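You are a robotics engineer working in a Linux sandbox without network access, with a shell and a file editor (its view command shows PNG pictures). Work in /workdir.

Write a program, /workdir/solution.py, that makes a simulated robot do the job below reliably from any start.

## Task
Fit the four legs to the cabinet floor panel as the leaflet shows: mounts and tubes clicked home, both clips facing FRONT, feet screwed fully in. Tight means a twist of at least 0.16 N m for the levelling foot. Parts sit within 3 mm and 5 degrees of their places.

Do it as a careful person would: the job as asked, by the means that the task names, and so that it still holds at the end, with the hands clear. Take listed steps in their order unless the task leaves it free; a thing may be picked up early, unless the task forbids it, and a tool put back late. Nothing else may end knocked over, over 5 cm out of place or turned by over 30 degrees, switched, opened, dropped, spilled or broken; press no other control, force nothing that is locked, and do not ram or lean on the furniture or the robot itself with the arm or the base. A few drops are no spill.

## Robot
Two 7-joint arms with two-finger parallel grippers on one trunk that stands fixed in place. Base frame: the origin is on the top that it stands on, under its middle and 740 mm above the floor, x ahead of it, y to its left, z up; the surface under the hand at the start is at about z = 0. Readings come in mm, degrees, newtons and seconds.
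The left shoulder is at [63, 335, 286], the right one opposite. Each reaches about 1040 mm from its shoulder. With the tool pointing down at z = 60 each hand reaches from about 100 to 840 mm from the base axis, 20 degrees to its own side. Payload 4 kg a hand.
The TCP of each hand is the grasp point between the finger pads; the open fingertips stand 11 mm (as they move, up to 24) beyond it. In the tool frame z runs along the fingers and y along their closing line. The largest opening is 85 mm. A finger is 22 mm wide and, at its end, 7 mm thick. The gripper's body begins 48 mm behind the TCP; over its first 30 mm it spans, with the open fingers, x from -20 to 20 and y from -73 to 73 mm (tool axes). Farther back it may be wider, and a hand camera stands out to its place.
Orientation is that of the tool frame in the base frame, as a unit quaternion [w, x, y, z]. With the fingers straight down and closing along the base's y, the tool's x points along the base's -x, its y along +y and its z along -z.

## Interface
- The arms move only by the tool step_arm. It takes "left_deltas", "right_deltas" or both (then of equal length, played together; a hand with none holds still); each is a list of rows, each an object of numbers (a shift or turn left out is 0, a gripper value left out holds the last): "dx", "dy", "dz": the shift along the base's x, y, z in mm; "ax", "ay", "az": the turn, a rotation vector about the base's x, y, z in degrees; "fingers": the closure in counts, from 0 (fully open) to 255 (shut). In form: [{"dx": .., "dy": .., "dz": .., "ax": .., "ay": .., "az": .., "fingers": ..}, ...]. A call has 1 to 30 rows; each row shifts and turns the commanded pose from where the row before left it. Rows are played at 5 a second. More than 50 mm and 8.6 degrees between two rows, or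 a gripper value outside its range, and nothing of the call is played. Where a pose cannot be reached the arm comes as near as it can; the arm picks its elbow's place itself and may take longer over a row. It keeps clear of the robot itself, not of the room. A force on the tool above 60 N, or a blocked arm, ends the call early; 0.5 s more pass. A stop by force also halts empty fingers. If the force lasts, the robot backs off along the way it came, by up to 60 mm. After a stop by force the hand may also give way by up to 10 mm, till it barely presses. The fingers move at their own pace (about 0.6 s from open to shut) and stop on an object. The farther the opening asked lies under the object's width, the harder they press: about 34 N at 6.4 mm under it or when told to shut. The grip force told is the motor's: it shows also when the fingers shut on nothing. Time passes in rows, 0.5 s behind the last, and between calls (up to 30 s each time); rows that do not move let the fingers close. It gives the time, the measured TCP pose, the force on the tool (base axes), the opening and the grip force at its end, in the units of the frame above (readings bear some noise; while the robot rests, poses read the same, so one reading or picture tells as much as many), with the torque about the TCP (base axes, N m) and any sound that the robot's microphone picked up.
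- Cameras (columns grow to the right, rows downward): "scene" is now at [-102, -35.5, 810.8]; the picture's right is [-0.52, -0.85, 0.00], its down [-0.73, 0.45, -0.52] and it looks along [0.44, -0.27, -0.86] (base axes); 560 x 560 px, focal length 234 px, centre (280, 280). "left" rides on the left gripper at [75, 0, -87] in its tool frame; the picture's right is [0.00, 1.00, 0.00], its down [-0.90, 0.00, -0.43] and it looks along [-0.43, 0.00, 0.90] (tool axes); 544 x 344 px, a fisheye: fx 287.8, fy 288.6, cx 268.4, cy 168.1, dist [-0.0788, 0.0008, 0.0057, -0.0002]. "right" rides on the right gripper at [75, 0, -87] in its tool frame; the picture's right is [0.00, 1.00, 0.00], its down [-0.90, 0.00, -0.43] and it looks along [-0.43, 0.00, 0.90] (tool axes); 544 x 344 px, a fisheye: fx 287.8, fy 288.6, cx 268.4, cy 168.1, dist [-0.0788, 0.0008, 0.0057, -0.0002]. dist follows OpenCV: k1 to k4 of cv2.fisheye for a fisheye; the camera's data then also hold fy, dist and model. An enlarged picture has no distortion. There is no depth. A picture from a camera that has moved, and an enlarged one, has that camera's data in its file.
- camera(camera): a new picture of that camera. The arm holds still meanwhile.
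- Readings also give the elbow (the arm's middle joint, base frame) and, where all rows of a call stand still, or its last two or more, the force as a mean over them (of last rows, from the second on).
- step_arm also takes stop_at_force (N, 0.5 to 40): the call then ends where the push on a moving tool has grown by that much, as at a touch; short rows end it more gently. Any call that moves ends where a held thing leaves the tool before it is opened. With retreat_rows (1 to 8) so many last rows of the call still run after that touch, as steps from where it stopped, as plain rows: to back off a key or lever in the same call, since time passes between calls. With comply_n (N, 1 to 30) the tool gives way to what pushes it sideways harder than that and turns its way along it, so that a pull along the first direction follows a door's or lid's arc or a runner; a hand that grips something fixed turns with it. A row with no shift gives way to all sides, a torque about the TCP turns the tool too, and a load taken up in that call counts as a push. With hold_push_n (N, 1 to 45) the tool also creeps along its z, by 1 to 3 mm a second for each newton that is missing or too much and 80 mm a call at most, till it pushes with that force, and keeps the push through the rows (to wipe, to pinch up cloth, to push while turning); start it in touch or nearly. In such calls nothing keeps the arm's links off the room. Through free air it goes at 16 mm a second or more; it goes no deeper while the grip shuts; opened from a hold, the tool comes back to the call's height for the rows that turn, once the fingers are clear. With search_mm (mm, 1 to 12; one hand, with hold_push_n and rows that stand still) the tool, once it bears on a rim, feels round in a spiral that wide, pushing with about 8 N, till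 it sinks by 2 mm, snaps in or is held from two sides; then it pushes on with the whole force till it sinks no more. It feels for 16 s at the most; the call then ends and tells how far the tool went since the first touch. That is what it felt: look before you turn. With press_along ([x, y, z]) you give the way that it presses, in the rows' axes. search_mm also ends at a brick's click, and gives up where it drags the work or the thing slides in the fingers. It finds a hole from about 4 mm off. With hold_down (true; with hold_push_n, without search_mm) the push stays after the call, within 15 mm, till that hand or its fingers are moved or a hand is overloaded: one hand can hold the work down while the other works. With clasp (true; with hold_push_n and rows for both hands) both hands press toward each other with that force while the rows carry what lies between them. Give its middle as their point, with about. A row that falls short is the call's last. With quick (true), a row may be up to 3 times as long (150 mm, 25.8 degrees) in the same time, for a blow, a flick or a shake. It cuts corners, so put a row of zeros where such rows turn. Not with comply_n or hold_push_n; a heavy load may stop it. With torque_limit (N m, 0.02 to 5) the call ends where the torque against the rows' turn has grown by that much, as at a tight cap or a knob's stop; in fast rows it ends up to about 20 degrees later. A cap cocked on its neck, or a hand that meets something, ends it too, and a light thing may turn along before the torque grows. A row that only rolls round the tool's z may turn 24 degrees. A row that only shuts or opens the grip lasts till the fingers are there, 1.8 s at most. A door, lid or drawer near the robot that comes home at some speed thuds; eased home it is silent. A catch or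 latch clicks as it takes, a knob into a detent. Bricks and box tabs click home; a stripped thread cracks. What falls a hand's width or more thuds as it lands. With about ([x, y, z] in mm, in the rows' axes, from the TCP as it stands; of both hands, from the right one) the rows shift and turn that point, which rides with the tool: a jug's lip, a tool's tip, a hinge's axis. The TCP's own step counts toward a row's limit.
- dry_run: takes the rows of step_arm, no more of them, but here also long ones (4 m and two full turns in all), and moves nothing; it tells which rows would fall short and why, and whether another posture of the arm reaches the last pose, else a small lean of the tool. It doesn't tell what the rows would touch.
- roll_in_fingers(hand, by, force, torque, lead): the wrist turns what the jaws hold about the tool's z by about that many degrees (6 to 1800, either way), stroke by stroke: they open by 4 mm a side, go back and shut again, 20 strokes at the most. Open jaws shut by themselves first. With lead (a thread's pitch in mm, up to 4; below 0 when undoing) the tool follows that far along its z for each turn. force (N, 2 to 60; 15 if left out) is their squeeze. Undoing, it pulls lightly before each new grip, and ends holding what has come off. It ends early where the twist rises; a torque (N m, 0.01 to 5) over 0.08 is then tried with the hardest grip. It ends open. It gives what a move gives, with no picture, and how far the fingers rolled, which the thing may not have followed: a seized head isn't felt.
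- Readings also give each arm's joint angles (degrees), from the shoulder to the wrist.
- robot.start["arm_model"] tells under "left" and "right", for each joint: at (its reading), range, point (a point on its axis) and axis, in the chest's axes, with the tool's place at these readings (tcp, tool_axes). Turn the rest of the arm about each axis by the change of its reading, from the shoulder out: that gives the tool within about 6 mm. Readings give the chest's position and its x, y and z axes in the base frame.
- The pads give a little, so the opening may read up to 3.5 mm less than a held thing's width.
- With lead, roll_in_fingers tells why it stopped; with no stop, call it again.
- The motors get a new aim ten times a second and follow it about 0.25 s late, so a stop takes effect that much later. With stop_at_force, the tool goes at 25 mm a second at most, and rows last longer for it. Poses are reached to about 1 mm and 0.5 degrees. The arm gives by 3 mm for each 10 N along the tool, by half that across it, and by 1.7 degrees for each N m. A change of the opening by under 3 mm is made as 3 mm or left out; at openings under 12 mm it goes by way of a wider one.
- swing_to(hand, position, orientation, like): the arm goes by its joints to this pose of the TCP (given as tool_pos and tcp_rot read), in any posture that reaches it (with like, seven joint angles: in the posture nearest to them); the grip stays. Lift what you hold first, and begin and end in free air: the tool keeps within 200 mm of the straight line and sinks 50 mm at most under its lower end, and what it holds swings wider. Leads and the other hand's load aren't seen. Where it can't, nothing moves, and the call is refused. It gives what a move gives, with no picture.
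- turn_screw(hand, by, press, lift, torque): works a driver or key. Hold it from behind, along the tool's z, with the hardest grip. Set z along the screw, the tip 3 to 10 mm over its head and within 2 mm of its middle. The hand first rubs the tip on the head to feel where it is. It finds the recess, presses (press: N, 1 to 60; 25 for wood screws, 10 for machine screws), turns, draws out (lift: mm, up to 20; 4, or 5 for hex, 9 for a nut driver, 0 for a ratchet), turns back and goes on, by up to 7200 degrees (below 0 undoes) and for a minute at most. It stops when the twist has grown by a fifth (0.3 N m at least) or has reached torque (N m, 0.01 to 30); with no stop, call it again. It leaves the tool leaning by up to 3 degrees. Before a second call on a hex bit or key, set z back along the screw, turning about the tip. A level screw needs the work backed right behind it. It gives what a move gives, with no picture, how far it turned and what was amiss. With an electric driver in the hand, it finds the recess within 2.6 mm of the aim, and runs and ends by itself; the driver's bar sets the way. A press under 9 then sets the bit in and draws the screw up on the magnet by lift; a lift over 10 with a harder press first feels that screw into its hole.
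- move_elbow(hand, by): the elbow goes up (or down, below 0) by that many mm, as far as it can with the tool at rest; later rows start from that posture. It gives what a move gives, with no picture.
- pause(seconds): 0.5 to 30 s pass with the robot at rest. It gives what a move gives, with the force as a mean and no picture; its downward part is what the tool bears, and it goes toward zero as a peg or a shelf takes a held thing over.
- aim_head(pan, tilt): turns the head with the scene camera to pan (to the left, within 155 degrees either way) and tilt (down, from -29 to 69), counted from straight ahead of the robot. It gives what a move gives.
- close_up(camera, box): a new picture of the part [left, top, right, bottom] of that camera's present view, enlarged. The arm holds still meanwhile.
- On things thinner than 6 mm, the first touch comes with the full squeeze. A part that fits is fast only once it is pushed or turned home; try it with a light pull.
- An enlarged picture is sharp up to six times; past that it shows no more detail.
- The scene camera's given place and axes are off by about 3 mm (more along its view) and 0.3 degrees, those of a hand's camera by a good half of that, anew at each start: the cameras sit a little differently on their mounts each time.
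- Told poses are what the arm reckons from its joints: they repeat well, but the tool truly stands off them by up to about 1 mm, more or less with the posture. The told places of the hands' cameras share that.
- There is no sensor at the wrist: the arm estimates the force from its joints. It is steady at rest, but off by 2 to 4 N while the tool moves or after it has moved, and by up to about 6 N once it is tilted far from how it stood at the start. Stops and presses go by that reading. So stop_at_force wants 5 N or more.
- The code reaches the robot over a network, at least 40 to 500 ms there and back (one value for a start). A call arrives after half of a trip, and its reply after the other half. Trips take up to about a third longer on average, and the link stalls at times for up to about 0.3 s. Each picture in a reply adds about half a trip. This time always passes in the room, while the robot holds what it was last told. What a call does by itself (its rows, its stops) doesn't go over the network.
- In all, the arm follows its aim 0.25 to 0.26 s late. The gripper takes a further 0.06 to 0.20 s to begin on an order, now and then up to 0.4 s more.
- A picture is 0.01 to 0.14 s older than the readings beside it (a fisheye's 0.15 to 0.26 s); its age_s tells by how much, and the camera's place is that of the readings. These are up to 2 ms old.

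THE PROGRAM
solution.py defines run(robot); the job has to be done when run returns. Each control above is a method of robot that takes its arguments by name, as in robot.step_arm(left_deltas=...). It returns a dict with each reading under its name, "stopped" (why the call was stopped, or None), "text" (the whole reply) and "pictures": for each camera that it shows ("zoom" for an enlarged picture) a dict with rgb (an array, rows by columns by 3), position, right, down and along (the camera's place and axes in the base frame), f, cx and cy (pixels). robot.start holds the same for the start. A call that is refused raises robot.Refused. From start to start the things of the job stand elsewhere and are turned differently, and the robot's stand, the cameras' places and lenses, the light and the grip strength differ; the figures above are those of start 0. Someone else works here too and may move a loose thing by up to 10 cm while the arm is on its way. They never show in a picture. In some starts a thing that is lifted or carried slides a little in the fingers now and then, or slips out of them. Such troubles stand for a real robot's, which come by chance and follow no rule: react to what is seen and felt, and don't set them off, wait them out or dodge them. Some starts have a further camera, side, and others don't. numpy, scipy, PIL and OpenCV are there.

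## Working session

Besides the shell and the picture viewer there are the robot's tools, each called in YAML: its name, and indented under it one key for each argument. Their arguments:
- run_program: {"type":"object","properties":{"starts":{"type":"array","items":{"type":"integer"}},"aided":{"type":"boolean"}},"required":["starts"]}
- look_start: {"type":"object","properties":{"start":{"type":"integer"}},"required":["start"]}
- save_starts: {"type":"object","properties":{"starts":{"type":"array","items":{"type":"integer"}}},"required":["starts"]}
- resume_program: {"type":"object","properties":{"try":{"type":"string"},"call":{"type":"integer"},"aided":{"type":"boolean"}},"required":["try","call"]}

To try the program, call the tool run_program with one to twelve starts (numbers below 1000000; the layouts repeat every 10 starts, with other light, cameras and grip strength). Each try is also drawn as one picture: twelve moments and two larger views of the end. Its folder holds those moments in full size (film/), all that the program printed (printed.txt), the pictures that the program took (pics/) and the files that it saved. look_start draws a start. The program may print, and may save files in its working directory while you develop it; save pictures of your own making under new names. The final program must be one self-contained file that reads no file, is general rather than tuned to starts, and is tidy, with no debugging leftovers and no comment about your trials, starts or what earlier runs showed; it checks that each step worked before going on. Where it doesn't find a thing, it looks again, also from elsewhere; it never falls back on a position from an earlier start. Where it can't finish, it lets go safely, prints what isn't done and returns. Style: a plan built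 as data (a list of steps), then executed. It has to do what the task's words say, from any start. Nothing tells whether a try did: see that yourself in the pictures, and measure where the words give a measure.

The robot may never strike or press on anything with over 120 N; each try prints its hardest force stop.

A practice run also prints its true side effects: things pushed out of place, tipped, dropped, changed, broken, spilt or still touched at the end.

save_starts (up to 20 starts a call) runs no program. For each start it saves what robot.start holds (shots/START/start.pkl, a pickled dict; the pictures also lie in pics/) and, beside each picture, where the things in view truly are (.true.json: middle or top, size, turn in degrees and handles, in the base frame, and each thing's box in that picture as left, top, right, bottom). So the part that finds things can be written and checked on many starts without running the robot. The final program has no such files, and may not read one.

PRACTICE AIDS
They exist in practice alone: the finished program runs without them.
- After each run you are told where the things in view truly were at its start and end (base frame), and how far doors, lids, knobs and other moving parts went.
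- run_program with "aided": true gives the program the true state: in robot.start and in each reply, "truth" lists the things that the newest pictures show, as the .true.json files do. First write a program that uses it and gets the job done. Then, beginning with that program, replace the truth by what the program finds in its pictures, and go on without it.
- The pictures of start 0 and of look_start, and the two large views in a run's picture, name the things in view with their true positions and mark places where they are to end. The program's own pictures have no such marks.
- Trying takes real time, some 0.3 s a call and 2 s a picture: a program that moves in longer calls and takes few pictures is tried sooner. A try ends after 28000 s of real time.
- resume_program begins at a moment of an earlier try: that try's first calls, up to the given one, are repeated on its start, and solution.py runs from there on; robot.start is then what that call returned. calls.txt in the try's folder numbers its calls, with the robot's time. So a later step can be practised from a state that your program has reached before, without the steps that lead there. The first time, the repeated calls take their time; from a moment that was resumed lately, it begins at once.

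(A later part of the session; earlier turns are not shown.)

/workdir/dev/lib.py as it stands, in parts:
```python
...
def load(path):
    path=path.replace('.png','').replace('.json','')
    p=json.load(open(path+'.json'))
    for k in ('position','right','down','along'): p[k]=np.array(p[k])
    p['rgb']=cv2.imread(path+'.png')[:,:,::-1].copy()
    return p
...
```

```bash
cd /workdir/dev; cat build.sh; cat src/a_geom.py; cat src/b_models.py
```

```text
#!/bin/bash
# build.sh [extra.py ...]: concatenates the sources and extras into solution.py
cd /workdir/dev
cat src/[a-y]_*.py "$@" > /workdir/solution.py
python3 -m py_compile /workdir/solution.py && wc -l /workdir/solution.py
"""Fits four legs to the cabinet floor panel: mounts, tubes, two clips, feet.

Lengths are mm and angles degrees; poses are 4 x 4 matrices in the base frame.
"""
import cv2
import numpy as np
from scipy.spatial.transform import Rotation

# ---------------------------------------------------------------- geometry

UP = np.array([0.0, 0.0, 1.0])
FINGERS_DOWN = np.diag([1.0, -1.0, -1.0, 1.0])


def frame(place=(0, 0, 0), yaw=0.0, pitch=0.0, roll=0.0):
    """Pose (or stack of poses) from a place and turns about z, y and x."""
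    place = np.asarray(place, float)
    x, y, z, a, b, c = np.broadcast_arrays(place[..., 0], place[..., 1], place[..., 2],
                                           np.radians(yaw), np.radians(pitch), np.radians(roll))
    ca, sa, cb, sb, cc, sc = np.cos(a), np.sin(a), np.cos(b), np.sin(b), np.cos(c), np.sin(c)
    zero = np.zeros_like(x)
    rows = [[ca * cb, ca * sb * sc - sa * cc, ca * sb * cc + sa * sc, x],
            [sa * cb, sa * sb * sc + ca * cc, sa * sb * cc - ca * sc, y],
            [-sb, cb * sc, cb * cc, z],
            [zero, zero, zero, zero + 1]]
    return np.moveaxis(np.array(rows), (0, 1), (-2, -1))


def tool(place, yaw, tilt=0.0, roll=0.0):
    """Tool pose whose camera side heads to yaw and whose wrist leans that way by tilt."""
    return frame(place, yaw, tilt, roll) @ FINGERS_DOWN


def angles(pose):
    """Yaw, pitch and roll of a pose."""
    return np.degrees(np.stack([np.arctan2(pose[..., 1, 0], pose[..., 0, 0]),
                                np.arcsin(np.clip(-pose[..., 2, 0], -1, 1)),
                                np.arctan2(pose[..., 2, 1], pose[..., 2, 2])], -1))


def yaw_of(pose):
    return angles(pose)[..., 0]


def lean_of(pose):
    """Angle between a pose's z and the vertical."""
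    return np.degrees(np.arccos(np.clip(pose[..., 2, 2], -1, 1)))


def wrap(angle, period=360.0):
    return (angle + period / 2) % period - period / 2


def inverse(pose):
    return np.linalg.inv(pose)


def apply(pose, points):
    """Points of a pose's own frame in the frame that the pose is given in."""
    points = np.asarray(points, float)
    moved = points @ np.swapaxes(pose[..., :3, :3], -1, -2)
    return moved + (pose[..., None, :3, 3] if points.ndim > 1 else pose[..., :3, 3])


def shifted(pose, by):
    return frame(by) @ pose


def raised(pose, height):
    return shifted(pose, (0, 0, height))


def nudge(step):
    """Pose from a shift and a rotation vector."""
    pose = frame(step[:3])
    pose[:3, :3] = Rotation.from_rotvec(step[3:], degrees=True).as_matrix()
    return pose


def difference(start, end):
    """Shift and rotation vector, along the base axes, that lead from one pose to another."""
    turn = Rotation.from_matrix(end[..., :3, :3] @ np.swapaxes(start[..., :3, :3], -1, -2))
    return np.concatenate([end[..., :3, 3] - start[..., :3, 3], turn.as_rotvec(degrees=True)], -1)


def apart(a, b):
    """Level distance between two poses."""
    return np.linalg.norm(a[..., :2, 3] - b[..., :2, 3], axis=-1)


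def unit(vectors):
    return vectors / np.maximum(np.linalg.norm(vectors, axis=-1, keepdims=True), 1e-9)


def arc(radius, centre=(0, 0), start=0.0, end=360.0, pieces=None):
    pieces = pieces or max(3, int(abs(end - start) / 360 * max(16, 3.2 * radius)))
    turn = np.radians(np.linspace(start, end, pieces + 1))
    return np.c_[np.cos(turn), np.sin(turn)] * radius + centre


def rectangle(x0, x1, y0, y1, corner=0.0):
    """Closed anticlockwise outline."""
    corners = [(x1 - corner, y1 - corner), (x0 + corner, y1 - corner),
               (x0 + corner, y0 + corner), (x1 - corner, y0 + corner)]
    if corner:
        corners = np.vstack([arc(corner, c, 90 * k, 90 * k + 90, 5) for k, c in enumerate(corners)])
    return np.vstack([corners, corners[:1]])


# ---------------------------------------------------------------- shapes of the things

GREY, WARM, BLUE = range(3)  # picture channels: brightness, wood against grey, white against wood


class Shape:
    """A thing as the camera knows it: convex solids, which hide, and edges, which show.

    An edge counts where it lies on the outline of the whole; a mark counts wherever its face is
    seen. `sign` tells whether the outer side is the brighter one (0: either).
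    """

    def __init__(self, middle=0.0, least=40, channel=WARM, sign=1, spacing=2.0):
        self.middle, self.least = middle * UP, least
        self.channel, self.sign, self.spacing = channel, sign, spacing
        self.solids, self.cones, self.corners = [], [], np.zeros((0, 3))
        self.table = np.zeros((0, 16))

    def line(self, start, end, face, side, mark=False, channel=None, sign=None, weight=1.0):
        start, along = np.asarray(start, float), np.subtract(end, start)
        count = max(1, round(np.linalg.norm(along) / self.spacing))
        rest = np.r_[unit(along), face, side, mark, self.channel if channel is None else channel,
                     self.sign if sign is None else sign, weight]
        points = start + np.outer((np.arange(count) + 0.5) / count, along)
        self.table = np.vstack([self.table, np.c_[points, np.tile(rest, (count, 1))]])

    def rim(self, outline, z, up=1, **kind):
        """Edges round a level face; the outer side lies to the right of the outline's run."""
        for a, b in zip(outline[:-1], outline[1:]):
            side = unit(np.array([b[1] - a[1], a[0] - b[0], 0.0]))
            self.line(np.r_[a, z], np.r_[b, z], up * UP, side, **kind)

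    def solid(self, outline, z0, z1, inset=0.3):
        run = np.diff(outline, axis=0)
        sides = unit(np.c_[run[:, 1], -run[:, 0], np.zeros(len(run))])
        planes = np.c_[sides, np.sum(sides[:, :2] * outline[:-1], 1)]
        planes = np.vstack([planes, [0, 0, 1, z1], [0, 0, -1, -z0]])
        self.solids.append(planes - [0, 0, 0, inset])
        self.corners = np.vstack([self.corners] + [np.c_[outline, np.full(len(outline), z)] for z in (z0, z1)])
        return sides

    def prism(self, outline, z0, z1, top=True):
        sides = self.solid(outline, z0, z1)
        self.rim(outline, z0, -1)
        if top:
            self.rim(outline, z1)
        if len(sides) == 4:
            for corner, before, after in zip(outline, np.roll(sides, 1, 0), sides):
                self.line(np.r_[corner, z0], np.r_[corner, z1], before, after)

    def cylinder(self, radius, z0, z1, centre=(0, 0), weight=1.0, top=True):
        self.solid(arc(radius, centre, pieces=20), z0, z1, 0.2)
        self.cones.append((centre, radius, z0, z1, weight))
        self.rim(arc(radius, centre), z0, -1, weight=weight)
        if top:
            self.rim(arc(radius, centre), z1, weight=weight)

    def hides(self, eye, points, beyond=False):
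        """Which lines of sight run through a solid, ahead of their points or (beyond) anywhere."""
        hidden = np.zeros(len(points), bool)
        for planes in self.solids:
            rate = (points - eye) @ planes[:, :3].T
            reach = (planes[:, 3] - planes[:, :3] @ eye) / np.where(abs(rate) < 1e-9, 1e-9, rate)
            enter = np.where(rate < -1e-9, reach, 0).max(1)
            leave = np.where(rate > -1e-9, reach, np.where(beyond, 9.0, 1.0)[..., None]).min(1)
            hidden |= enter < leave
        return hidden

    def edges(self, eye):
        """Edge points seen from the eye: rows of point, tangent, outward, channel, sign, weight."""
        table = self.table
        sight = unit(eye - table[:, :3])
        face, side = np.sum(sight * table[:, 6:9], 1), np.sum(sight * table[:, 9:12], 1)
        mark = table[:, 12] > 0
        outward = table[:, 9:12] + table[:, 6:9] * ~mark[:, None]
        rows = np.c_[table[:, :6], outward, table[:, 13:], mark][np.where(mark, face > 0.15, face * side < 0)]
        for centre, radius, z0, z1, weight in self.cones:
            off = eye[:2] - centre
            if np.hypot(*off) > 1.3 * radius:
                heights = np.arange(z0 + self.spacing / 2, z1, self.spacing)
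                for way in (-1, 1):
                    turn = np.arctan2(off[1], off[0]) + way * np.arccos(radius / np.hypot(*off))
                    out = np.array([np.cos(turn), np.sin(turn), 0])
                    points = np.r_[centre, 0] + radius * out + np.outer(heights, UP)
                    rest = np.r_[UP, out, self.channel, self.sign, weight, 0]
                    rows = np.vstack([rows, np.c_[points, np.tile(rest, (len(points), 1))]])
        return rows[~self.hides(eye, rows[:, :3], rows[:, 12] == 0), :12]


def mount_shape():
    """Origin under the middle of the plate, x along the plate."""
    shape = Shape(12, 100)
    shape.prism(rectangle(-42, 42, -24, 24, 9), 1, 4.2)
    shape.cylinder(20.8, 4, 29, top=False)
    shape.rim(arc(20.6), 29, mark=True, channel=GREY, sign=0, weight=0.5)
    shape.rim(rectangle(-12.5, 12.5, -12.5, 12.5), 29, mark=True, channel=GREY, sign=1)
    for x in (-32, 32):
        shape.cylinder(4.8, -11, 1, (x, 0), top=False)
        shape.rim(arc(4.1, (x, 0)), 5.4, mark=True, channel=GREY, sign=-1)
    return shape


def tube_shape(spigot=True):
    """Origin under the spigot, x square to one of its sides."""
    shape = Shape(60, 80)
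    shape.cylinder(17, 20, 89)
    shape.rim(arc(12.2), 90, mark=True, channel=GREY, sign=1, weight=2.0)
    shape.rim(arc(15.8), 90, mark=True, channel=GREY, sign=0)
    if spigot:
        shape.prism(rectangle(-11.7, 11.7, -11.7, 11.7), 0.5, 20, top=False)
    return shape


def clip_shape():
    """Origin under the middle of the ring, the plate toward -x."""
    shape = Shape(16, 70, BLUE, -1)
    for start in range(30, 330, 30):
        piece = np.vstack([arc(21, (0, 0), start - 2, start + 32, 2), arc(17.6, (0, 0), start + 32, start - 2, 1)])
        shape.solid(np.vstack([piece, piece[:1]]), 0, 18)
    shape.solid(rectangle(-24.5, -19, -8, 8), 0, 18)
    plate = rectangle(-27.4, -24.2, -21, 21)
    shape.prism(plate, 0, 28)
    ring = np.vstack([arc(21, (0, 0), 203, 330), arc(17.2, (0, 0), 330, 30), arc(21, (0, 0), 30, 157)])
    shape.rim(ring, 18, mark=True)
    shape.rim(ring, 0, -1, mark=True)
    return shape


def foot_shape():
    """Origin under the stem."""
    shape = Shape(38, 60)
    shape.cylinder(10, 0, 22, weight=0.3, top=False)
    shape.cylinder(17, 22, 32, weight=0.3, top=False)
    shape.cylinder(25.1, 33, 42.5, weight=0.3)
    shape.rim(arc(17.9), 44.4, mark=True, channel=GREY, sign=-1, weight=2.0)
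    return shape


def holes_shape(centres):
    shape = Shape(0, 10 * len(centres), GREY)
    for centre in centres:
        shape.rim(arc(5.2, centre), 0, mark=True)
    return shape


def finger_shape(width):
    """The gripper at an opening, in the tool's frame."""
    shape = Shape()
    for y0, y1, x, z0, z1 in ((0, 8, 11.5, -18, tip_reach(width) + 0.5), (5, 16, 9, -12, 14),
                              (3, 32, 19, -60, -10), (-width, 0, 30, -100, -48)):
        shape.solid(rectangle(-x, x, width / 2 + y0, width / 2 + y1), z0, z1, -0.5)
        shape.solid(rectangle(-x, x, -width / 2 - y1, -width / 2 - y0), z0, z1, -0.5)
    return shape


def tip_reach(width):
    """How far the fingertips stand beyond the TCP."""
    return np.sqrt(57.15 ** 2 - (width / 2 - 5.2) ** 2) - 32.3
```

```bash
cd /workdir/dev; cat src/c_vision.py
```

```text
# ---------------------------------------------------------------- seeing

CELL = 48.0


class View:
    """A picture with its camera's pose; `blockers` are (shape, pose) pairs that may hide things."""

    def __init__(self, picture, correction=None, blockers=()):
        self.picture, self.blockers = picture, list(blockers)
        self.told = camera_pose(picture)
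        self.pose = self.told if correction is None else self.told @ correction
        red, green, blue = cv2.split(cv2.GaussianBlur(picture["rgb"].astype(np.float32), (0, 0), 0.6))
        self.channels = [np.log((red + 2 * green + blue) / 4 + 10),
                         np.log(np.maximum(red - 0.55 * blue, 0) + 10), np.log(blue + 15)]
        self.size = np.array(red.shape[::-1])

    @property
    def eye(self):
        return self.pose[:3, 3]

    def project(self, points):
        return project(self.picture, self.pose, points)

    def scale(self, point):
        """Pixels a mm at a point."""
        return self.picture["f"] / np.linalg.norm(point - self.eye)

    def shows(self, points, border=2):
        pixels = self.project(points)
        shown = np.all((pixels > border) & (pixels < self.size - 1 - border), -1)
        for shape, pose in self.blockers:
            back = inverse(pose)
            shown &= ~shape.hides(apply(back, self.eye), apply(back, points))
        return shown

    def edges(self, shape, pose):
        """The shape's edge rows that the picture shows, their pixels and their outward normals."""
        rows = shape.edges(apply(inverse(pose), self.eye))
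        rows = rows[self.shows(apply(pose, rows[:, :3]))]
        pixels, ahead, outside = (self.project(apply(pose, rows[:, :3] + 0.1 * step))
                                  for step in (0, rows[:, 3:6], rows[:, 6:9]))
        normals = unit(ahead - pixels) @ [[0, 1], [-1, 0]]
        return rows, pixels, normals * np.sign(np.sum(normals * (outside - pixels), 1))[:, None]

    def steps(self, rows, pixels, normals, reach, scale, count=3):
        """The strongest steps in brightness across each edge: their offsets and strengths."""
        blur = max(0.8, 0.12 * scale)
        pitch = blur / 2
        offsets = np.arange(-int(reach / pitch) - 6, int(reach / pitch) + 7) * pitch
        profiles = np.zeros((len(rows), len(offsets)), np.float32)
        for along in np.linspace(-0.6, 0.6, 5) * scale:
            at = (pixels + along * normals @ [[0, 1], [-1, 0]])[:, None] + offsets[:, None] * normals[:, None]
            for channel in np.unique(rows[:, 9]).astype(int):
                own = rows[:, 9] == channel
                profiles[own] += cv2.remap(self.channels[channel], at[own].astype(np.float32), None,
                                           cv2.INTER_LINEAR, borderMode=cv2.BORDER_REPLICATE) / 5
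        taps = np.arange(-5, 6) * np.exp(-np.arange(-5, 6) ** 2 / 8)
        rise = cv2.filter2D(profiles, -1, (taps / taps[6:].sum())[None].astype(np.float32))[:, 5:-5]
        rise = np.where(rows[:, 10:11] == 0, abs(rise), rise * rows[:, 10:11])
        before, middle, after = rise[:, :-2], rise[:, 1:-1], rise[:, 2:]
        peaks = np.where((middle > before) & (middle >= after), middle, 0)
        places = offsets[6:-6] + pitch * (after - before) / np.maximum(4 * middle - 2 * before - 2 * after, 1e-6)
        best = np.argsort(-peaks, 1)[:, :count]
        peaks = np.take_along_axis(peaks, best, 1)
        strength = np.clip((peaks - 0.03) / 0.09, 0, 1) * np.sqrt(np.clip(peaks / (peaks[:, :1] + 1e-6), 0, 1))
        return np.where(peaks > 0, np.take_along_axis(places, best, 1), 0), strength


def camera_pose(picture):
    pose = frame(picture["position"])
    axes = np.c_[picture["right"], picture["down"], picture["along"]]
    pose[:3, :3] = Rotation.from_matrix(axes).as_matrix()
    return pose


def project(lens, pose, points):
    """Pixels (column, row) of points for a camera at a pose."""
    x, y, z = np.moveaxis((points - pose[:3, 3]) @ pose[:3, :3], -1, 0)
    if lens.get("model") == "fisheye":
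        off = np.maximum(np.hypot(x, y), 1e-9)
        angle = np.minimum(np.arctan2(off, z), 1.5)
        gain = angle * (1 + sum(k * angle ** (2 * n + 2) for n, k in enumerate(lens["dist"]))) / off
    else:
        gain = 1 / np.maximum(z, 1e-3)
    return np.stack([lens["cx"] - 0.5 + lens["f"] * x * gain,
                     lens["cy"] - 0.5 + lens.get("fy", lens["f"]) * y * gain], -1)


def match(rates, offsets, strength, weights, spread, sofar, reach, fine):
    """Robust linear fit of edge offsets (mm): the step, and how well each edge then agrees."""
    step, prior = np.zeros(len(spread)), np.diag(1 / np.square(spread))
    for width in np.geomspace(max(reach / 2, fine), fine, 8):
        miss = offsets - (rates @ step)[:, None]
        belief = strength * np.exp(-0.5 * (miss / width) ** 2)
        belief *= (weights / (belief.sum(1) + 0.15) / (3 * width) ** 2)[:, None]
        step = np.linalg.solve(rates.T * belief.sum(1) @ rates + prior,
                               rates.T @ np.sum(belief * offsets, 1) - prior @ sofar)
    miss = offsets - (rates @ step)[:, None]
    return step, np.max(strength * np.exp(-0.5 * (miss / (2 * fine)) ** 4), 1)


def fit(view, shape, guess, spread, reach=2.5, axes=None):
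    """Lays a shape's edges on those of the picture.

    `spread` tells how far the pose may be off along and about `axes` (the base's if None).
    Returns the pose, the share of its edges found, and their number.
    """
    axes = frame(guess[:3, 3]) if axes is None else axes
    local, total = inverse(axes) @ guess, np.zeros(6)
    pose, score, rows = guess, 0.0, ()
    scale = view.scale(apply(guess, shape.table[:, :3].mean(0)))
    fine = max(0.25, 0.5 / scale)
    for share in (1.0, 0.6, 0.4):
        span = max(reach * share, 4 * fine)
        rows, pixels, normals = view.edges(shape, pose)
        if len(rows) < 10:
            return pose, 0.0, len(rows)
        offsets, strength = view.steps(rows, pixels, normals, span * scale, scale)
        moved = [view.project(apply(axes @ nudge(total + 0.1 * e) @ local, rows[:, :3])) for e in np.eye(6)]
        rates = np.sum((np.array(moved) - pixels) * normals, -1).T / (0.1 * scale)
        step, agree = match(rates, offsets / scale, strength, rows[:, 11], spread, total, span, fine)
        total = total + step
        pose, score = axes @ nudge(total) @ local, np.average(agree, weights=rows[:, 11])
    return pose, score, len(rows)


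class Slopes:
    """Directions of a picture's edges, coarse enough to search on a grid of `step` mm."""

    def __init__(self, view, scale, step=2.0):
        self.view, self.zoom = view, min(1.0, 3.0 / (step * scale))
        self.fields = []
        for channel in view.channels:
            small = cv2.resize(channel, None, fx=self.zoom, fy=self.zoom, interpolation=cv2.INTER_AREA)
            slope = np.dstack([cv2.Sobel(small, -1, 1, 0), cv2.Sobel(small, -1, 0, 1)]) / 4
            slope /= np.sqrt(np.sum(slope ** 2, 2, keepdims=True) + 0.1 ** 2)
            self.fields.append(cv2.GaussianBlur(slope, (0, 0), 0.3 * step * scale * self.zoom))

    def best(self, shape, pose, shifts):
        """The shift of the pose that lays the shape's edges best on the picture's: score and pose."""
        rows, pixels, normals = self.view.edges(shape, pose)
        if len(rows) < shape.least:
            return 0.0, pose
        thin = slice(None, None, max(1, len(rows) // 70))
        rows, pixels, normals = rows[thin], pixels[thin], normals[thin]
        points = apply(pose, rows[:, :3])
        rates = np.stack([self.view.project(points + e) - pixels for e in np.eye(3)], 1)
        at = (((pixels[:, None] + shifts @ rates) + 0.5) * self.zoom - 0.5).astype(np.float32)
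        total = np.zeros(len(shifts))
        for channel in np.unique(rows[:, 9]).astype(int):
            own = rows[:, 9] == channel
            slope = cv2.remap(self.fields[channel], at[own], None, cv2.INTER_LINEAR)
            along = slope[..., 0] * normals[own, :1] + slope[..., 1] * normals[own, 1:]
            sign = rows[own, 10:11]
            total += rows[own, 11] @ np.where(sign == 0, abs(along), np.maximum(along * sign, -0.1))
        return total.max() / rows[:, 11].sum(), shifted(pose, shifts[total.argmax()])


def grid(half, step):
    """Level shifts up to `half` either way."""
    line = np.arange(-int(half / step), int(half / step) + 1) * step
    return np.stack(np.meshgrid(line, line, 0.0), -1).reshape(-1, 3)


def search(view, shape, poses, shifts, keep=3):
    """The likeliest of the poses, each after its best shift."""
    slopes = Slopes(view, view.scale(poses[0][:3, 3]))
    found = sorted((slopes.best(shape, pose, shifts) for pose in poses), key=lambda item: -item[0])
    return [pose for _, pose in found[:keep]]


def colour_maps(view):
    """Where a picture is dark or grey plastic, and where it is white and narrow."""
    red, _, blue = cv2.split(np.log(cv2.GaussianBlur(view.picture["rgb"].astype(np.float32), (0, 0), 0.8) + 10))
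    warmth, grey = red - blue, view.channels[GREY]
    wooden = warmth > np.percentile(warmth[grey > np.percentile(grey, 30)], 55)
    wood_warmth, wood_grey = np.median(warmth[wooden]), np.median(grey[wooden])
    pale = warmth < wood_warmth - 0.22
    plastic = (pale & (grey < wood_grey + 0.15)) | (grey < wood_grey - 0.7)
    width = int(12 * view.scale(view.eye * [1, 1, 0])) | 1
    ridge = cv2.morphologyEx(view.channels[BLUE], cv2.MORPH_TOPHAT, np.ones((width, width), np.uint8))
    return plastic, pale & (ridge > 0.25)


def share_on(view, mask, places, pattern):
    """For each place, the share of the pattern's points round it that lie on the mask."""
    at = view.project(places[:, None] + pattern).astype(np.float32)
    return np.concatenate([cv2.remap(mask.astype(np.float32), chunk, None, cv2.INTER_NEAREST).mean(1)
                           for chunk in np.array_split(at, len(at) // 30000 + 1)])


def scan(view, shape, rests, cells, floor=0.25):
    """Looks for a part in any of its resting poses in the cells: (score, pose) pairs, best first."""
    plastic, white = colour_maps(view)
    shifts, found = grid(CELL / 2, 2.0), []
    slopes = Slopes(view, view.scale(view.eye * [1, 1, 0]))
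    for cell in cells[view.shows(cells + 20 * UP, -20) & (view.picture["f"] / np.linalg.norm(cells - view.eye, axis=1) > 0.45)]:
        for rest, yaws in rests:
            rest = shifted(rest, -apply(rest, shape.middle) * [1, 1, 0])
            places = apply(rest, shape.middle) + cell + shifts
            if shape.channel == BLUE:
                likely = share_on(view, white, places, np.c_[arc(19), np.zeros(61)]) > 0.25
            else:
                likely = share_on(view, plastic, places, grid(10, 5)) > 0.75
            if likely.any():
                found.append(max((slopes.best(shape, frame(cell, yaw) @ rest, shifts[likely]) for yaw in yaws),
                                 key=lambda item: item[0]))
    return sorted((item for item in found if item[0] > floor), key=lambda item: -item[0])
```

```bash
cd /workdir/dev; cat src/d_arm.py; cat x_survey.py; cat lib.py
```

```text
# ---------------------------------------------------------------- moving

class Trouble(Exception):
    """A step did not work out; it may be tried anew."""


def block(pose, half_x, half_y, top, rounding=0.0):
    """An obstacle that stands on the table: a box, or with rounding alone a cylinder."""
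    return [pose[0, 3], pose[1, 3], np.radians(yaw_of(pose)), half_x, half_y, rounding, top]


def hand_balls(width):
    """Balls (x, y, z, radius) in the tool's frame that fill the hand."""
    balls = [(75, 0, -94, 23), (0, 0, -110, 42), (0, 0, -155, 44), (0, 0, -205, 48), (0, 0, -255, 48),
             (0, 0, -305, 50)]
    for side in (-1, 1):
        y = width / 2
        balls += [(x, side * (y + 3.5), tip_reach(width) - 4, 4) for x in (-7, 7)]
        balls += [(0, side * (y + 6), -2, 10), (0, side * (y + 14), -24, 15), (0, side * (y / 2 + 34), -56, 18),
                  (0, side * 22, -72, 22), (52, side * 22, -172, 27)]
    return np.array(balls, float)


def clearance(poses, balls, obstacles):
    """Least gap between the balls and the obstacles or the table, for each tool pose."""
    centres = apply(poses, balls[:, :3])[..., None, :]
    x, y, yaw, half_x, half_y, rounding, top = np.array(obstacles).T
    dx, dy = centres[..., 0] - x, centres[..., 1] - y
    along = np.maximum(abs(dx * np.cos(yaw) + dy * np.sin(yaw)) - half_x, 0)
    across = np.maximum(abs(dy * np.cos(yaw) - dx * np.sin(yaw)) - half_y, 0)
    gaps = np.hypot(np.maximum(np.hypot(along, across) - rounding, 0), np.maximum(centres[..., 2] - top, 0))
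    return np.min(np.minimum(gaps.min(-1), centres[..., 0, 2]) - balls[:, 3], -1)


def straight(start, end, pieces=8):
    step = difference(start, end)
    poses = [nudge(np.r_[0, 0, 0, share * step[3:]]) @ start for share in np.linspace(0, 1, pieces + 1)]
    poses = np.array(poses)
    poses[:, :3, 3] = np.linspace(start[:3, 3], end[:3, 3], pieces + 1)
    return poses


class Link:
    """The robot, its newest readings and all that it has heard."""

    def __init__(self, robot):
        self.robot, self.readings, self.sounds = robot, dict(robot.start), []

    def call(self, control, **arguments):
        try:
            reply = getattr(self.robot, control)(**arguments)
        except self.robot.Refused as refusal:
            raise Trouble(f"{control} was refused: {refusal}")
        self.readings.update(reply)
        self.sounds += [line for line in reply["text"].splitlines() if line.startswith("heard")]
        return reply

    def heard(self, word, since):
        return any(word in sound for sound in self.sounds[since:])

    def close_up(self, camera, lens, pose, points, least):
        """An enlarged picture that holds the points, as far as the camera sees them."""
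        size = np.array(lens["rgb"].shape[1::-1])
        pixels = np.clip(project(lens, pose, points), 0, size)
        side = int(np.clip(np.ptp(pixels, axis=0).max() * 1.1, least, size.min()))
        left, top = np.clip((pixels.min(0) + pixels.max(0) - side) / 2, 0, size - side).astype(int).tolist()
        return self.call("close_up", camera=camera, box=[left, top, left + side, top + side])["pictures"]["zoom"]


class Arm:
    def __init__(self, link, name):
        self.link, self.name = link, name
        model = link.readings["arm_model"][name]
        joints = np.array(model["point"] + [model["tcp"]])
        self.shoulder = np.r_[joints[0, :2], joints[1, 2]] + link.readings["chest position"]
        self.upper, self.fore, self.hand = np.linalg.norm(np.diff(joints[1::2], axis=0), axis=1)
        self.lens = link.readings["pictures"][name]
        self.mounting = inverse(self.pose) @ camera_pose(self.lens)
        self.correction, self.calibrated, self.parked = np.eye(4), False, False
        self.load = None  # shape and pose, in the tool's frame, of what the fingers hold

    def reading(self, what):
        return self.link.readings[f"{self.name}_{what}"]

    @property
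    def pose(self):
        w, x, y, z = self.reading("tcp_rot")
        pose = frame(self.reading("tool_pos"))
        pose[:3, :3] = Rotation.from_quat([x, y, z, w]).as_matrix()
        return pose

    @property
    def width(self):
        return float(np.clip(self.reading("width"), 0, 85))

    def polar(self, poses):
        """The wrist's bearing and distance from the shoulder, the TCP's height and the hand's turns."""
        wrist = poses[..., :3, 3] - self.hand * poses[..., :3, 2] - self.shoulder
        bearing = np.degrees(np.arctan2(wrist[..., 1], wrist[..., 0]))
        yaw, tilt, roll = np.moveaxis(angles(poses @ FINGERS_DOWN), -1, 0)
        return np.stack([bearing, np.hypot(wrist[..., 0], wrist[..., 1]), poses[..., 2, 3],
                         wrap(yaw - bearing), tilt, roll], -1)

    def from_polar(self, values):
        bearing, radius, height, twist, tilt, roll = np.moveaxis(np.asarray(values, float), -1, 0)
        poses = tool((0, 0, 0), bearing + twist, tilt, roll)
        out = np.stack([np.cos(np.radians(bearing)), np.sin(np.radians(bearing))], -1)
        poses[..., :2, 3] = self.shoulder[:2] + radius[..., None] * out + self.hand * poses[..., :2, 2]
        poses[..., 2, 3] = height
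        return poses

    def strain(self, poses):
        """How near the arm is to its limits at each pose: 0 at ease, 1 at the bound."""
        wrist = poses[..., :3, 3] - self.hand * poses[..., :3, 2] - self.shoulder
        span = np.linalg.norm(wrist, axis=-1)
        bend = np.degrees(np.arccos(np.clip((span ** 2 - self.upper ** 2 - self.fore ** 2)
                                            / (2 * self.upper * self.fore), -1, 1)))
        forearm = unit(wrist - self.elbow(wrist))
        flex = np.degrees(np.arccos(np.clip(np.sum(forearm * poses[..., :3, 2], -1), -1, 1)))
        bearing, radius, _, twist, _, _ = np.moveaxis(self.polar(poses), -1, 0)
        return np.max([0 * span, (bend - 125) / 17, (50 - bend) / 30, (flex - 90) / 20, (abs(twist) - 90) / 55,
                       (abs(bearing) - 120) / 35, (220 - radius) / 60], 0)

    def elbow(self, wrist):
        """The elbow's highest place, from the shoulder, for a wrist given from the shoulder."""
        span, way = np.linalg.norm(wrist, axis=-1, keepdims=True), unit(wrist)
        along = (span ** 2 + self.upper ** 2 - self.fore ** 2) / (2 * span)
        return along * way + np.sqrt(np.maximum(self.upper ** 2 - along ** 2, 0)) * unit(UP - way * way[..., 2:])

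    def balls(self, width=None):
        balls = hand_balls(self.width if width is None else width)
        if self.load:
            corners = apply(self.load[1], self.load[0].corners[::3])
            balls = np.vstack([balls, np.c_[corners, np.zeros(len(corners))]])
        return balls

    def play(self, steps, fingers=None, **options):
        """Plays rows of shifts and turns; returns why they were stopped, if they were."""
        rows = [dict(zip(("dx", "dy", "dz", "ax", "ay", "az"), map(float, step))) for step in steps]
        if fingers is not None:
            rows[0]["fingers"] = int(np.clip((85 - fingers) * 2.97, 0, 255)) if fingers else 255
        self.parked = False
        for first in range(0, len(rows), 30):
            reply = self.link.call("step_arm", **{f"{self.name}_deltas": rows[first:first + 30]}, **options)
            if reply["stopped"]:
                return reply["stopped"]
        return None

    def follow(self, path, mm=40.0, degrees=8.0, rest=1, **options):
        """Runs along a path of poses with an easy start and end."""
        steps = difference(path[:-1], path[1:])
        times = np.maximum(np.linalg.norm(steps[:, :3], axis=1) / mm, np.linalg.norm(steps[:, 3:], axis=1) / degrees)
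        times = np.r_[0, np.cumsum(times + 1e-9)]
        pace = np.ones(int(np.ceil(times[-1] + (mm > 10))))
        pace[[0, -1]] = 0.5 if mm > 10 else 1.0
        marks = np.cumsum(pace) / pace.sum() * times[-1]
        poses = [path[0]]
        for mark in np.interp(marks, times, np.arange(len(path))):
            index = min(int(mark), len(steps) - 1)
            pose = nudge(np.r_[0, 0, 0, (mark - index) * steps[index, 3:]]) @ path[index]
            pose[:3, 3] = path[index, :3, 3] + (mark - index) * steps[index, :3]
            poses.append(pose)
        poses = np.array(poses)
        return self.play(np.vstack([difference(poses[:-1], poses[1:]), np.zeros((rest, 6))]), **options)

    def move(self, goal, **options):
        return self.follow(straight(self.pose, goal, 1), **options)

    def off(self, goal):
        """How far the tool is from a pose: mm, a degree counting as much as it moves a point 60 mm out."""
        step = difference(self.pose, goal)
        return max(np.linalg.norm(step[:3]), np.linalg.norm(step[3:]))

    def settle(self, goal, within=0.45):
        for _ in range(3):
            if self.off(goal) > within:
                self.move(goal, rest=0)

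    def grip(self, opening):
        """Opens the fingers to a width, or shuts them (0)."""
        self.play([np.zeros(6)], fingers=opening)

    def route(self, goal, obstacles, width=None):
        """A path that rises as far as needed, swings about the shoulder and sinks to the goal."""
        start, balls = self.pose, self.balls(width)
        ends = self.polar(np.array([start, goal]))
        share = np.linspace(0, 1, 25)
        allowed = max(1.05, self.strain(np.array([start, goal])).max() + 0.05)
        floors = np.arange(ends[:, 2].min(), 420, 15)
        for floor, bulge in sorted(((f, b) for f in floors for b in (0, 50, -70, -140, -210)),
                                   key=lambda way: way[0] + abs(way[1]) / 2):
            values = ends[0] + np.outer(share, ends[1] - ends[0])
            values[:, 1] += bulge * np.sin(np.pi * share)
            values[:, 2] = np.maximum(values[:, 2], floor)
            swing = self.from_polar(values)
            if self.strain(swing).max() <= allowed and clearance(swing, balls, obstacles).min() >= 12:
                return np.concatenate([[start], swing, [goal]])
        raise Trouble(f"no free way for the {self.name} hand")

    def lift_elbow(self):
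        wrist = self.pose[:3, 3] - self.hand * self.pose[:3, 2] - self.shoulder
        sag = self.shoulder[2] + self.elbow(wrist)[2] - self.reading("elbow")[2]
        if sag > 45:
            self.link.call("move_elbow", hand=self.name, by=float(sag))

    def blockers(self, pose, load=True):
        found = [(finger_shape(self.width), pose)]
        return found + ([(self.load[0], pose @ self.load[1])] if self.load and load else [])

    def look(self, points=None, load=True):
        """A view from the hand's camera: the whole, or a close-up of the points."""
        if points is None:
            picture = self.link.call("camera", camera=self.name)["pictures"][self.name]
        else:
            picture = self.link.close_up(self.name, self.lens, self.pose @ self.mounting, points, 90)
        return View(picture, self.correction, self.blockers(self.pose, load))


import time, json
np.set_printoptions(suppress=True,precision=1,linewidth=200)
def run(robot):
    t0=time.time()
    link=Link(robot); arms={n:Arm(link,n) for n in ('left','right')}
    seen={}
    def note():
        for t in link.readings.get('truth',[]): seen[t['name']+str(t['centre'])]=t
    def go(a,goal,top=270):
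        ob=[block(frame((600,-200,0)),900,1500,top)]
        p=a.route(goal,ob); s=a.follow(p)
        print(a.name,a.polar(goal),'off',round(a.off(goal),1),s,a.reading('joint angles'),a.reading('elbow'),link.readings['clock'],round(time.time()-t0))
    note()
    L,R=arms['left'],arms['right']
    go(L,L.from_polar([45,300,330,0,0,0])); go(R,R.from_polar([-90,300,330,0,0,0]))
    sc=link.call('camera',camera='scene')['pictures']['scene']; note()
    for c in [(320,130),(320,-270),(320,-670)]:
        pts=np.array([[c[0]+x,c[1]+y,20] for x in (-300,300) for y in (-220,220)],float)
        link.close_up('scene',sc,camera_pose(sc),pts,90); note()
    for b in (-85,-20,45):
        go(R,R.from_polar([b,340,310,90,-25,0])); R.look(); note()
        for box in ([0,0,344,344],[200,0,544,344]):
            link.call('close_up',camera='right',box=box); note()
    panel=[t for t in seen.values() if 'panel' in t['name']]
    json.dump(list(seen.values()),open('truth.json','w'))
    if not panel: print('no panel'); return
    P=frame(panel[0]['centre'][:2]+[19])
    legs=[P@frame((x,y,0)) for x in (-75,85) for y in (-95,95)]
    leg=min(legs,key=lambda l:abs(np.linalg.norm(l[:2,3]-R.shoulder[:2])-400))
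    b=R.polar(tool(leg[:3,3],0))[0]
    lf=[t for t in seen.values() if t['name']=='leaflet']
    for tw,h in ((120,150),(40,90),(-40,150),(-120,90)):
        g=tool(np.r_[leg[:2,3],h],b+tw)
        ob=[block(P@frame((300,0,0)),100,300,270),block(P@frame((0,-260,0)),200,30,100)]
        s=R.follow(R.route(g,ob)); print(tw,R.off(g),s,R.reading('joint angles'),R.reading('elbow'),link.readings['clock'],round(time.time()-t0))
        R.look(apply(leg,[[x,y,0] for x in (-12,12) for y in (-45,45)]))
    print(link.readings['text'])
import glob,sys,json,time,os
import numpy as np, cv2
np.set_printoptions(suppress=True,precision=2,linewidth=200)
for f in sorted(glob.glob('/workdir/dev/src/[a-y]_*.py')):
    exec(compile(open(f).read(),f,'exec'))
def load(path):
    path=path.replace('.png','').replace('.json','')
    p=json.load(open(path+'.json'))
    for k in ('position','right','down','along'): p[k]=np.array(p[k])
    p['rgb']=cv2.imread(path+'.png')[:,:,::-1].copy()
    return p
def overlay(view,items,size=540,crop=True,gamma=0.7,text=''):
    im=(255*(view.picture['rgb']/255.)**gamma).astype(np.uint8)
    E=[view.edges(s,p) for s,p in items]
    allp=np.vstack([e[1] for e in E]+[np.zeros((0,2))])
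    if crop and len(allp)>3:
        c=(allp.max(0)+allp.min(0))/2; h=(allp.max(0)-allp.min(0)).max()*0.6
    else: c=view.size/2; h=view.size.max()/2
    k=size/(2*h); M=np.array([[k,0,size/2-k*c[0]],[0,k,size/2-k*c[1]]])
    out=cv2.warpAffine(im,M,(size,size),flags=cv2.INTER_CUBIC)
    for (rows,px,n) in E:
        for r,p in zip(rows,px):
            q=M@np.r_[p,1]
            cv2.circle(out,(int(q[0]*16),int(q[1]*16)),18,[(0,255,0),(255,0,0),(0,128,255)][int(r[9])],-1,cv2.LINE_AA,4)
    cv2.putText(out,text,(3,14),0,0.45,(255,255,0),1,cv2.LINE_AA)
    return out
def sheet(name,ims,cols=4):
    h=max(i.shape[0] for i in ims); w=max(i.shape[1] for i in ims)
    W=np.zeros((h*((len(ims)+cols-1)//cols),w*cols,3),np.uint8)
    for k,i in enumerate(ims): W[h*(k//cols):h*(k//cols)+i.shape[0],w*(k%cols):w*(k%cols)+i.shape[1]]=i
    cv2.imwrite('/workdir/pics/'+name+'.png',W[:,:,::-1])
def show(T): return np.r_[T[:3,3],angles(T)]
```

View /workdir/start0/pics/000_scene.png

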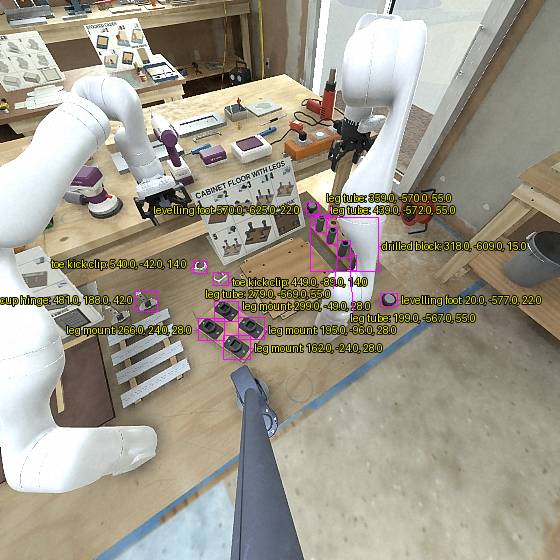

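```bash
cd /workdir; ls runs/013_start0 runs/013_start0/pics | head -60; python3 - <<'E'
import json
for s in range(10):
    T=json.load(open(f'/workdir/runs/013_start{s}/truth.json'))
    d={}
    for t in T: d[t['name']]=t
    print(s,' | '.join(f"{n.replace(' ','')[:9]}{n[-1]} {t['centre'][0]},{t['centre'][1]},{t['centre'][2]}" for n,t in sorted(d.items())))
E
```

```text
runs/013_start0:
calls.txt
film
film.png
pics
printed.txt
solution.py
truth.json

runs/013_start0/pics:
000_left.json
000_left.png
000_right.json
000_right.png
000_scene.json
000_scene.png
005_scene.json
005_scene.png
006_zoom.json
006_zoom.png
007_zoom.json
007_zoom.png
008_zoom.json
008_zoom.png
010_right.json
010_right.png
012_zoom.json
012_zoom.png
013_zoom.json
013_zoom.png
015_right.json
015_right.png
016_zoom.json
016_zoom.png
017_zoom.json
017_zoom.png
020_right.json
020_right.png
021_zoom.json
021_zoom.png
022_zoom.json
022_zoom.png
024_zoom.json
024_zoom.png
027_zoom.json
027_zoom.png
029_zoom.json
029_zoom.png
032_zoom.json
032_zoom.png
0 beadedslat 195.0,238.0,15.0 | cabinetfll 320.0,-330.0,10.0 | cuphingee 481.0,188.0,42.0 | drilledblk 318.0,-609.0,15.0 | drilledbod 231.0,-36.0,10.0 | leaflett 598.0,-336.0,133.0 | legmountt 162.0,-24.0,28.0 | legtubee 199.0,-567.0,55.0 | levellingt 108.0,-489.0,22.0 | toekickclp 540.0,-42.0,14.0
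1 beadedslat 315.0,386.0,15.0 | cabinetfll 370.0,-180.0,10.0 | drilledblk 363.0,-440.0,15.0 | drilledbod 268.0,101.0,10.0 | legmountt 199.0,106.0,28.0 | legtubee 240.0,-412.0,55.0 | levellingt 124.0,-470.0,22.0 | toekickclp 567.0,95.0,14.0
2 beadedslat 315.0,486.0,15.0 | cabinetfll 370.0,-80.0,10.0 | drilledblk 333.0,-352.0,15.0 | leaflett 642.0,-33.0,133.0 | legmountt 265.0,258.0,28.0 | legtubee 218.0,-300.0,55.0 | levellingt 209.0,-379.0,30.0 | toekickclp 538.0,238.0,14.0
3 beadedslat 335.0,338.0,15.0 | cabinetfll 320.0,-230.0,10.0 | drilledblk 320.0,-486.0,15.0 | drilledbod 195.0,49.0,10.0 | leaflett 604.0,-230.0,133.0 | legmountt 129.0,73.0,28.0 | legtubee 199.0,-450.0,55.0 | levellingt 425.0,-565.0,22.0 | toekickclp 479.0,79.0,14.0
4 beadedslat 215.0,186.0,15.0 | cabinetfll 270.0,-380.0,10.0 | cuphingee 431.0,138.0,42.0 | drilledblk 287.0,-655.0,15.0 | drilledbod 228.0,-93.0,10.0 | leaflett 554.0,-380.0,133.0 | legmountt 168.0,-57.0,28.0 | legtubee 169.0,-608.0,55.0 | levellingt 18.0,-439.0,22.0 | toekickclp 482.0,-86.0,14.0
5 beadedslat 335.0,438.0,15.0 | cabinetfll 320.0,-130.0,10.0 | drilledblk 333.0,-397.0,15.0 | drilledbod 171.0,128.0,10.0 | leaflett 604.0,-130.0,133.0 | legmountt 114.0,167.0,28.0 | legtubee 213.0,-355.0,55.0 | levellingt 74.0,-455.0,22.0 | toekickclp 383.0,143.0,14.0
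6 beadedslat 315.0,386.0,15.0 | cabinetfll 370.0,-180.0,10.0 | drilledblk 377.0,-435.0,15.0 | drilledbod 290.0,122.0,10.0 | leaflett 650.0,-187.0,133.0 | legmountt 223.0,141.0,28.0 | legtubee 255.0,-399.0,55.0 | levellingt 77.0,-453.0,22.0 | toekickclp 498.0,155.0,14.0
7 beadedslat 195.0,238.0,15.0 | cabinetfll 320.0,-330.0,10.0 | drilledblk 327.0,-589.0,15.0 | drilledbod 286.0,-47.0,10.0 | leaflett 597.0,-315.0,133.0 | legmountt 228.0,-10.0,28.0 | legtubee 209.0,-543.0,55.0 | levellingt 79.0,-463.0,22.0 | toekickclp 459.0,-4.0,14.0
8 beadedslat 315.0,386.0,15.0 | cabinetfll 370.0,-180.0,10.0 | drilledblk 370.0,-442.0,15.0 | drilledbod 252.0,111.0,10.0 | leaflett 654.0,-180.0,133.0 | legmountt 192.0,147.0,28.0 | legtubee 250.0,-401.0,55.0 | levellingt 168.0,-418.0,22.0 | toekickclp 592.0,126.0,14.0
9 beadedslat 145.0,88.0,15.0 | cabinetfll 270.0,-480.0,10.0 | cuphingee 431.0,38.0,42.0 | drilledblk 270.0,-742.0,15.0 | leaflett 548.0,-466.0,133.0 | legmountt 133.0,-146.0,28.0 | legtubee 150.0,-702.0,55.0 | levellingt 31.0,-772.0,22.0 | toekickclp 464.0,-186.0,14.0
```

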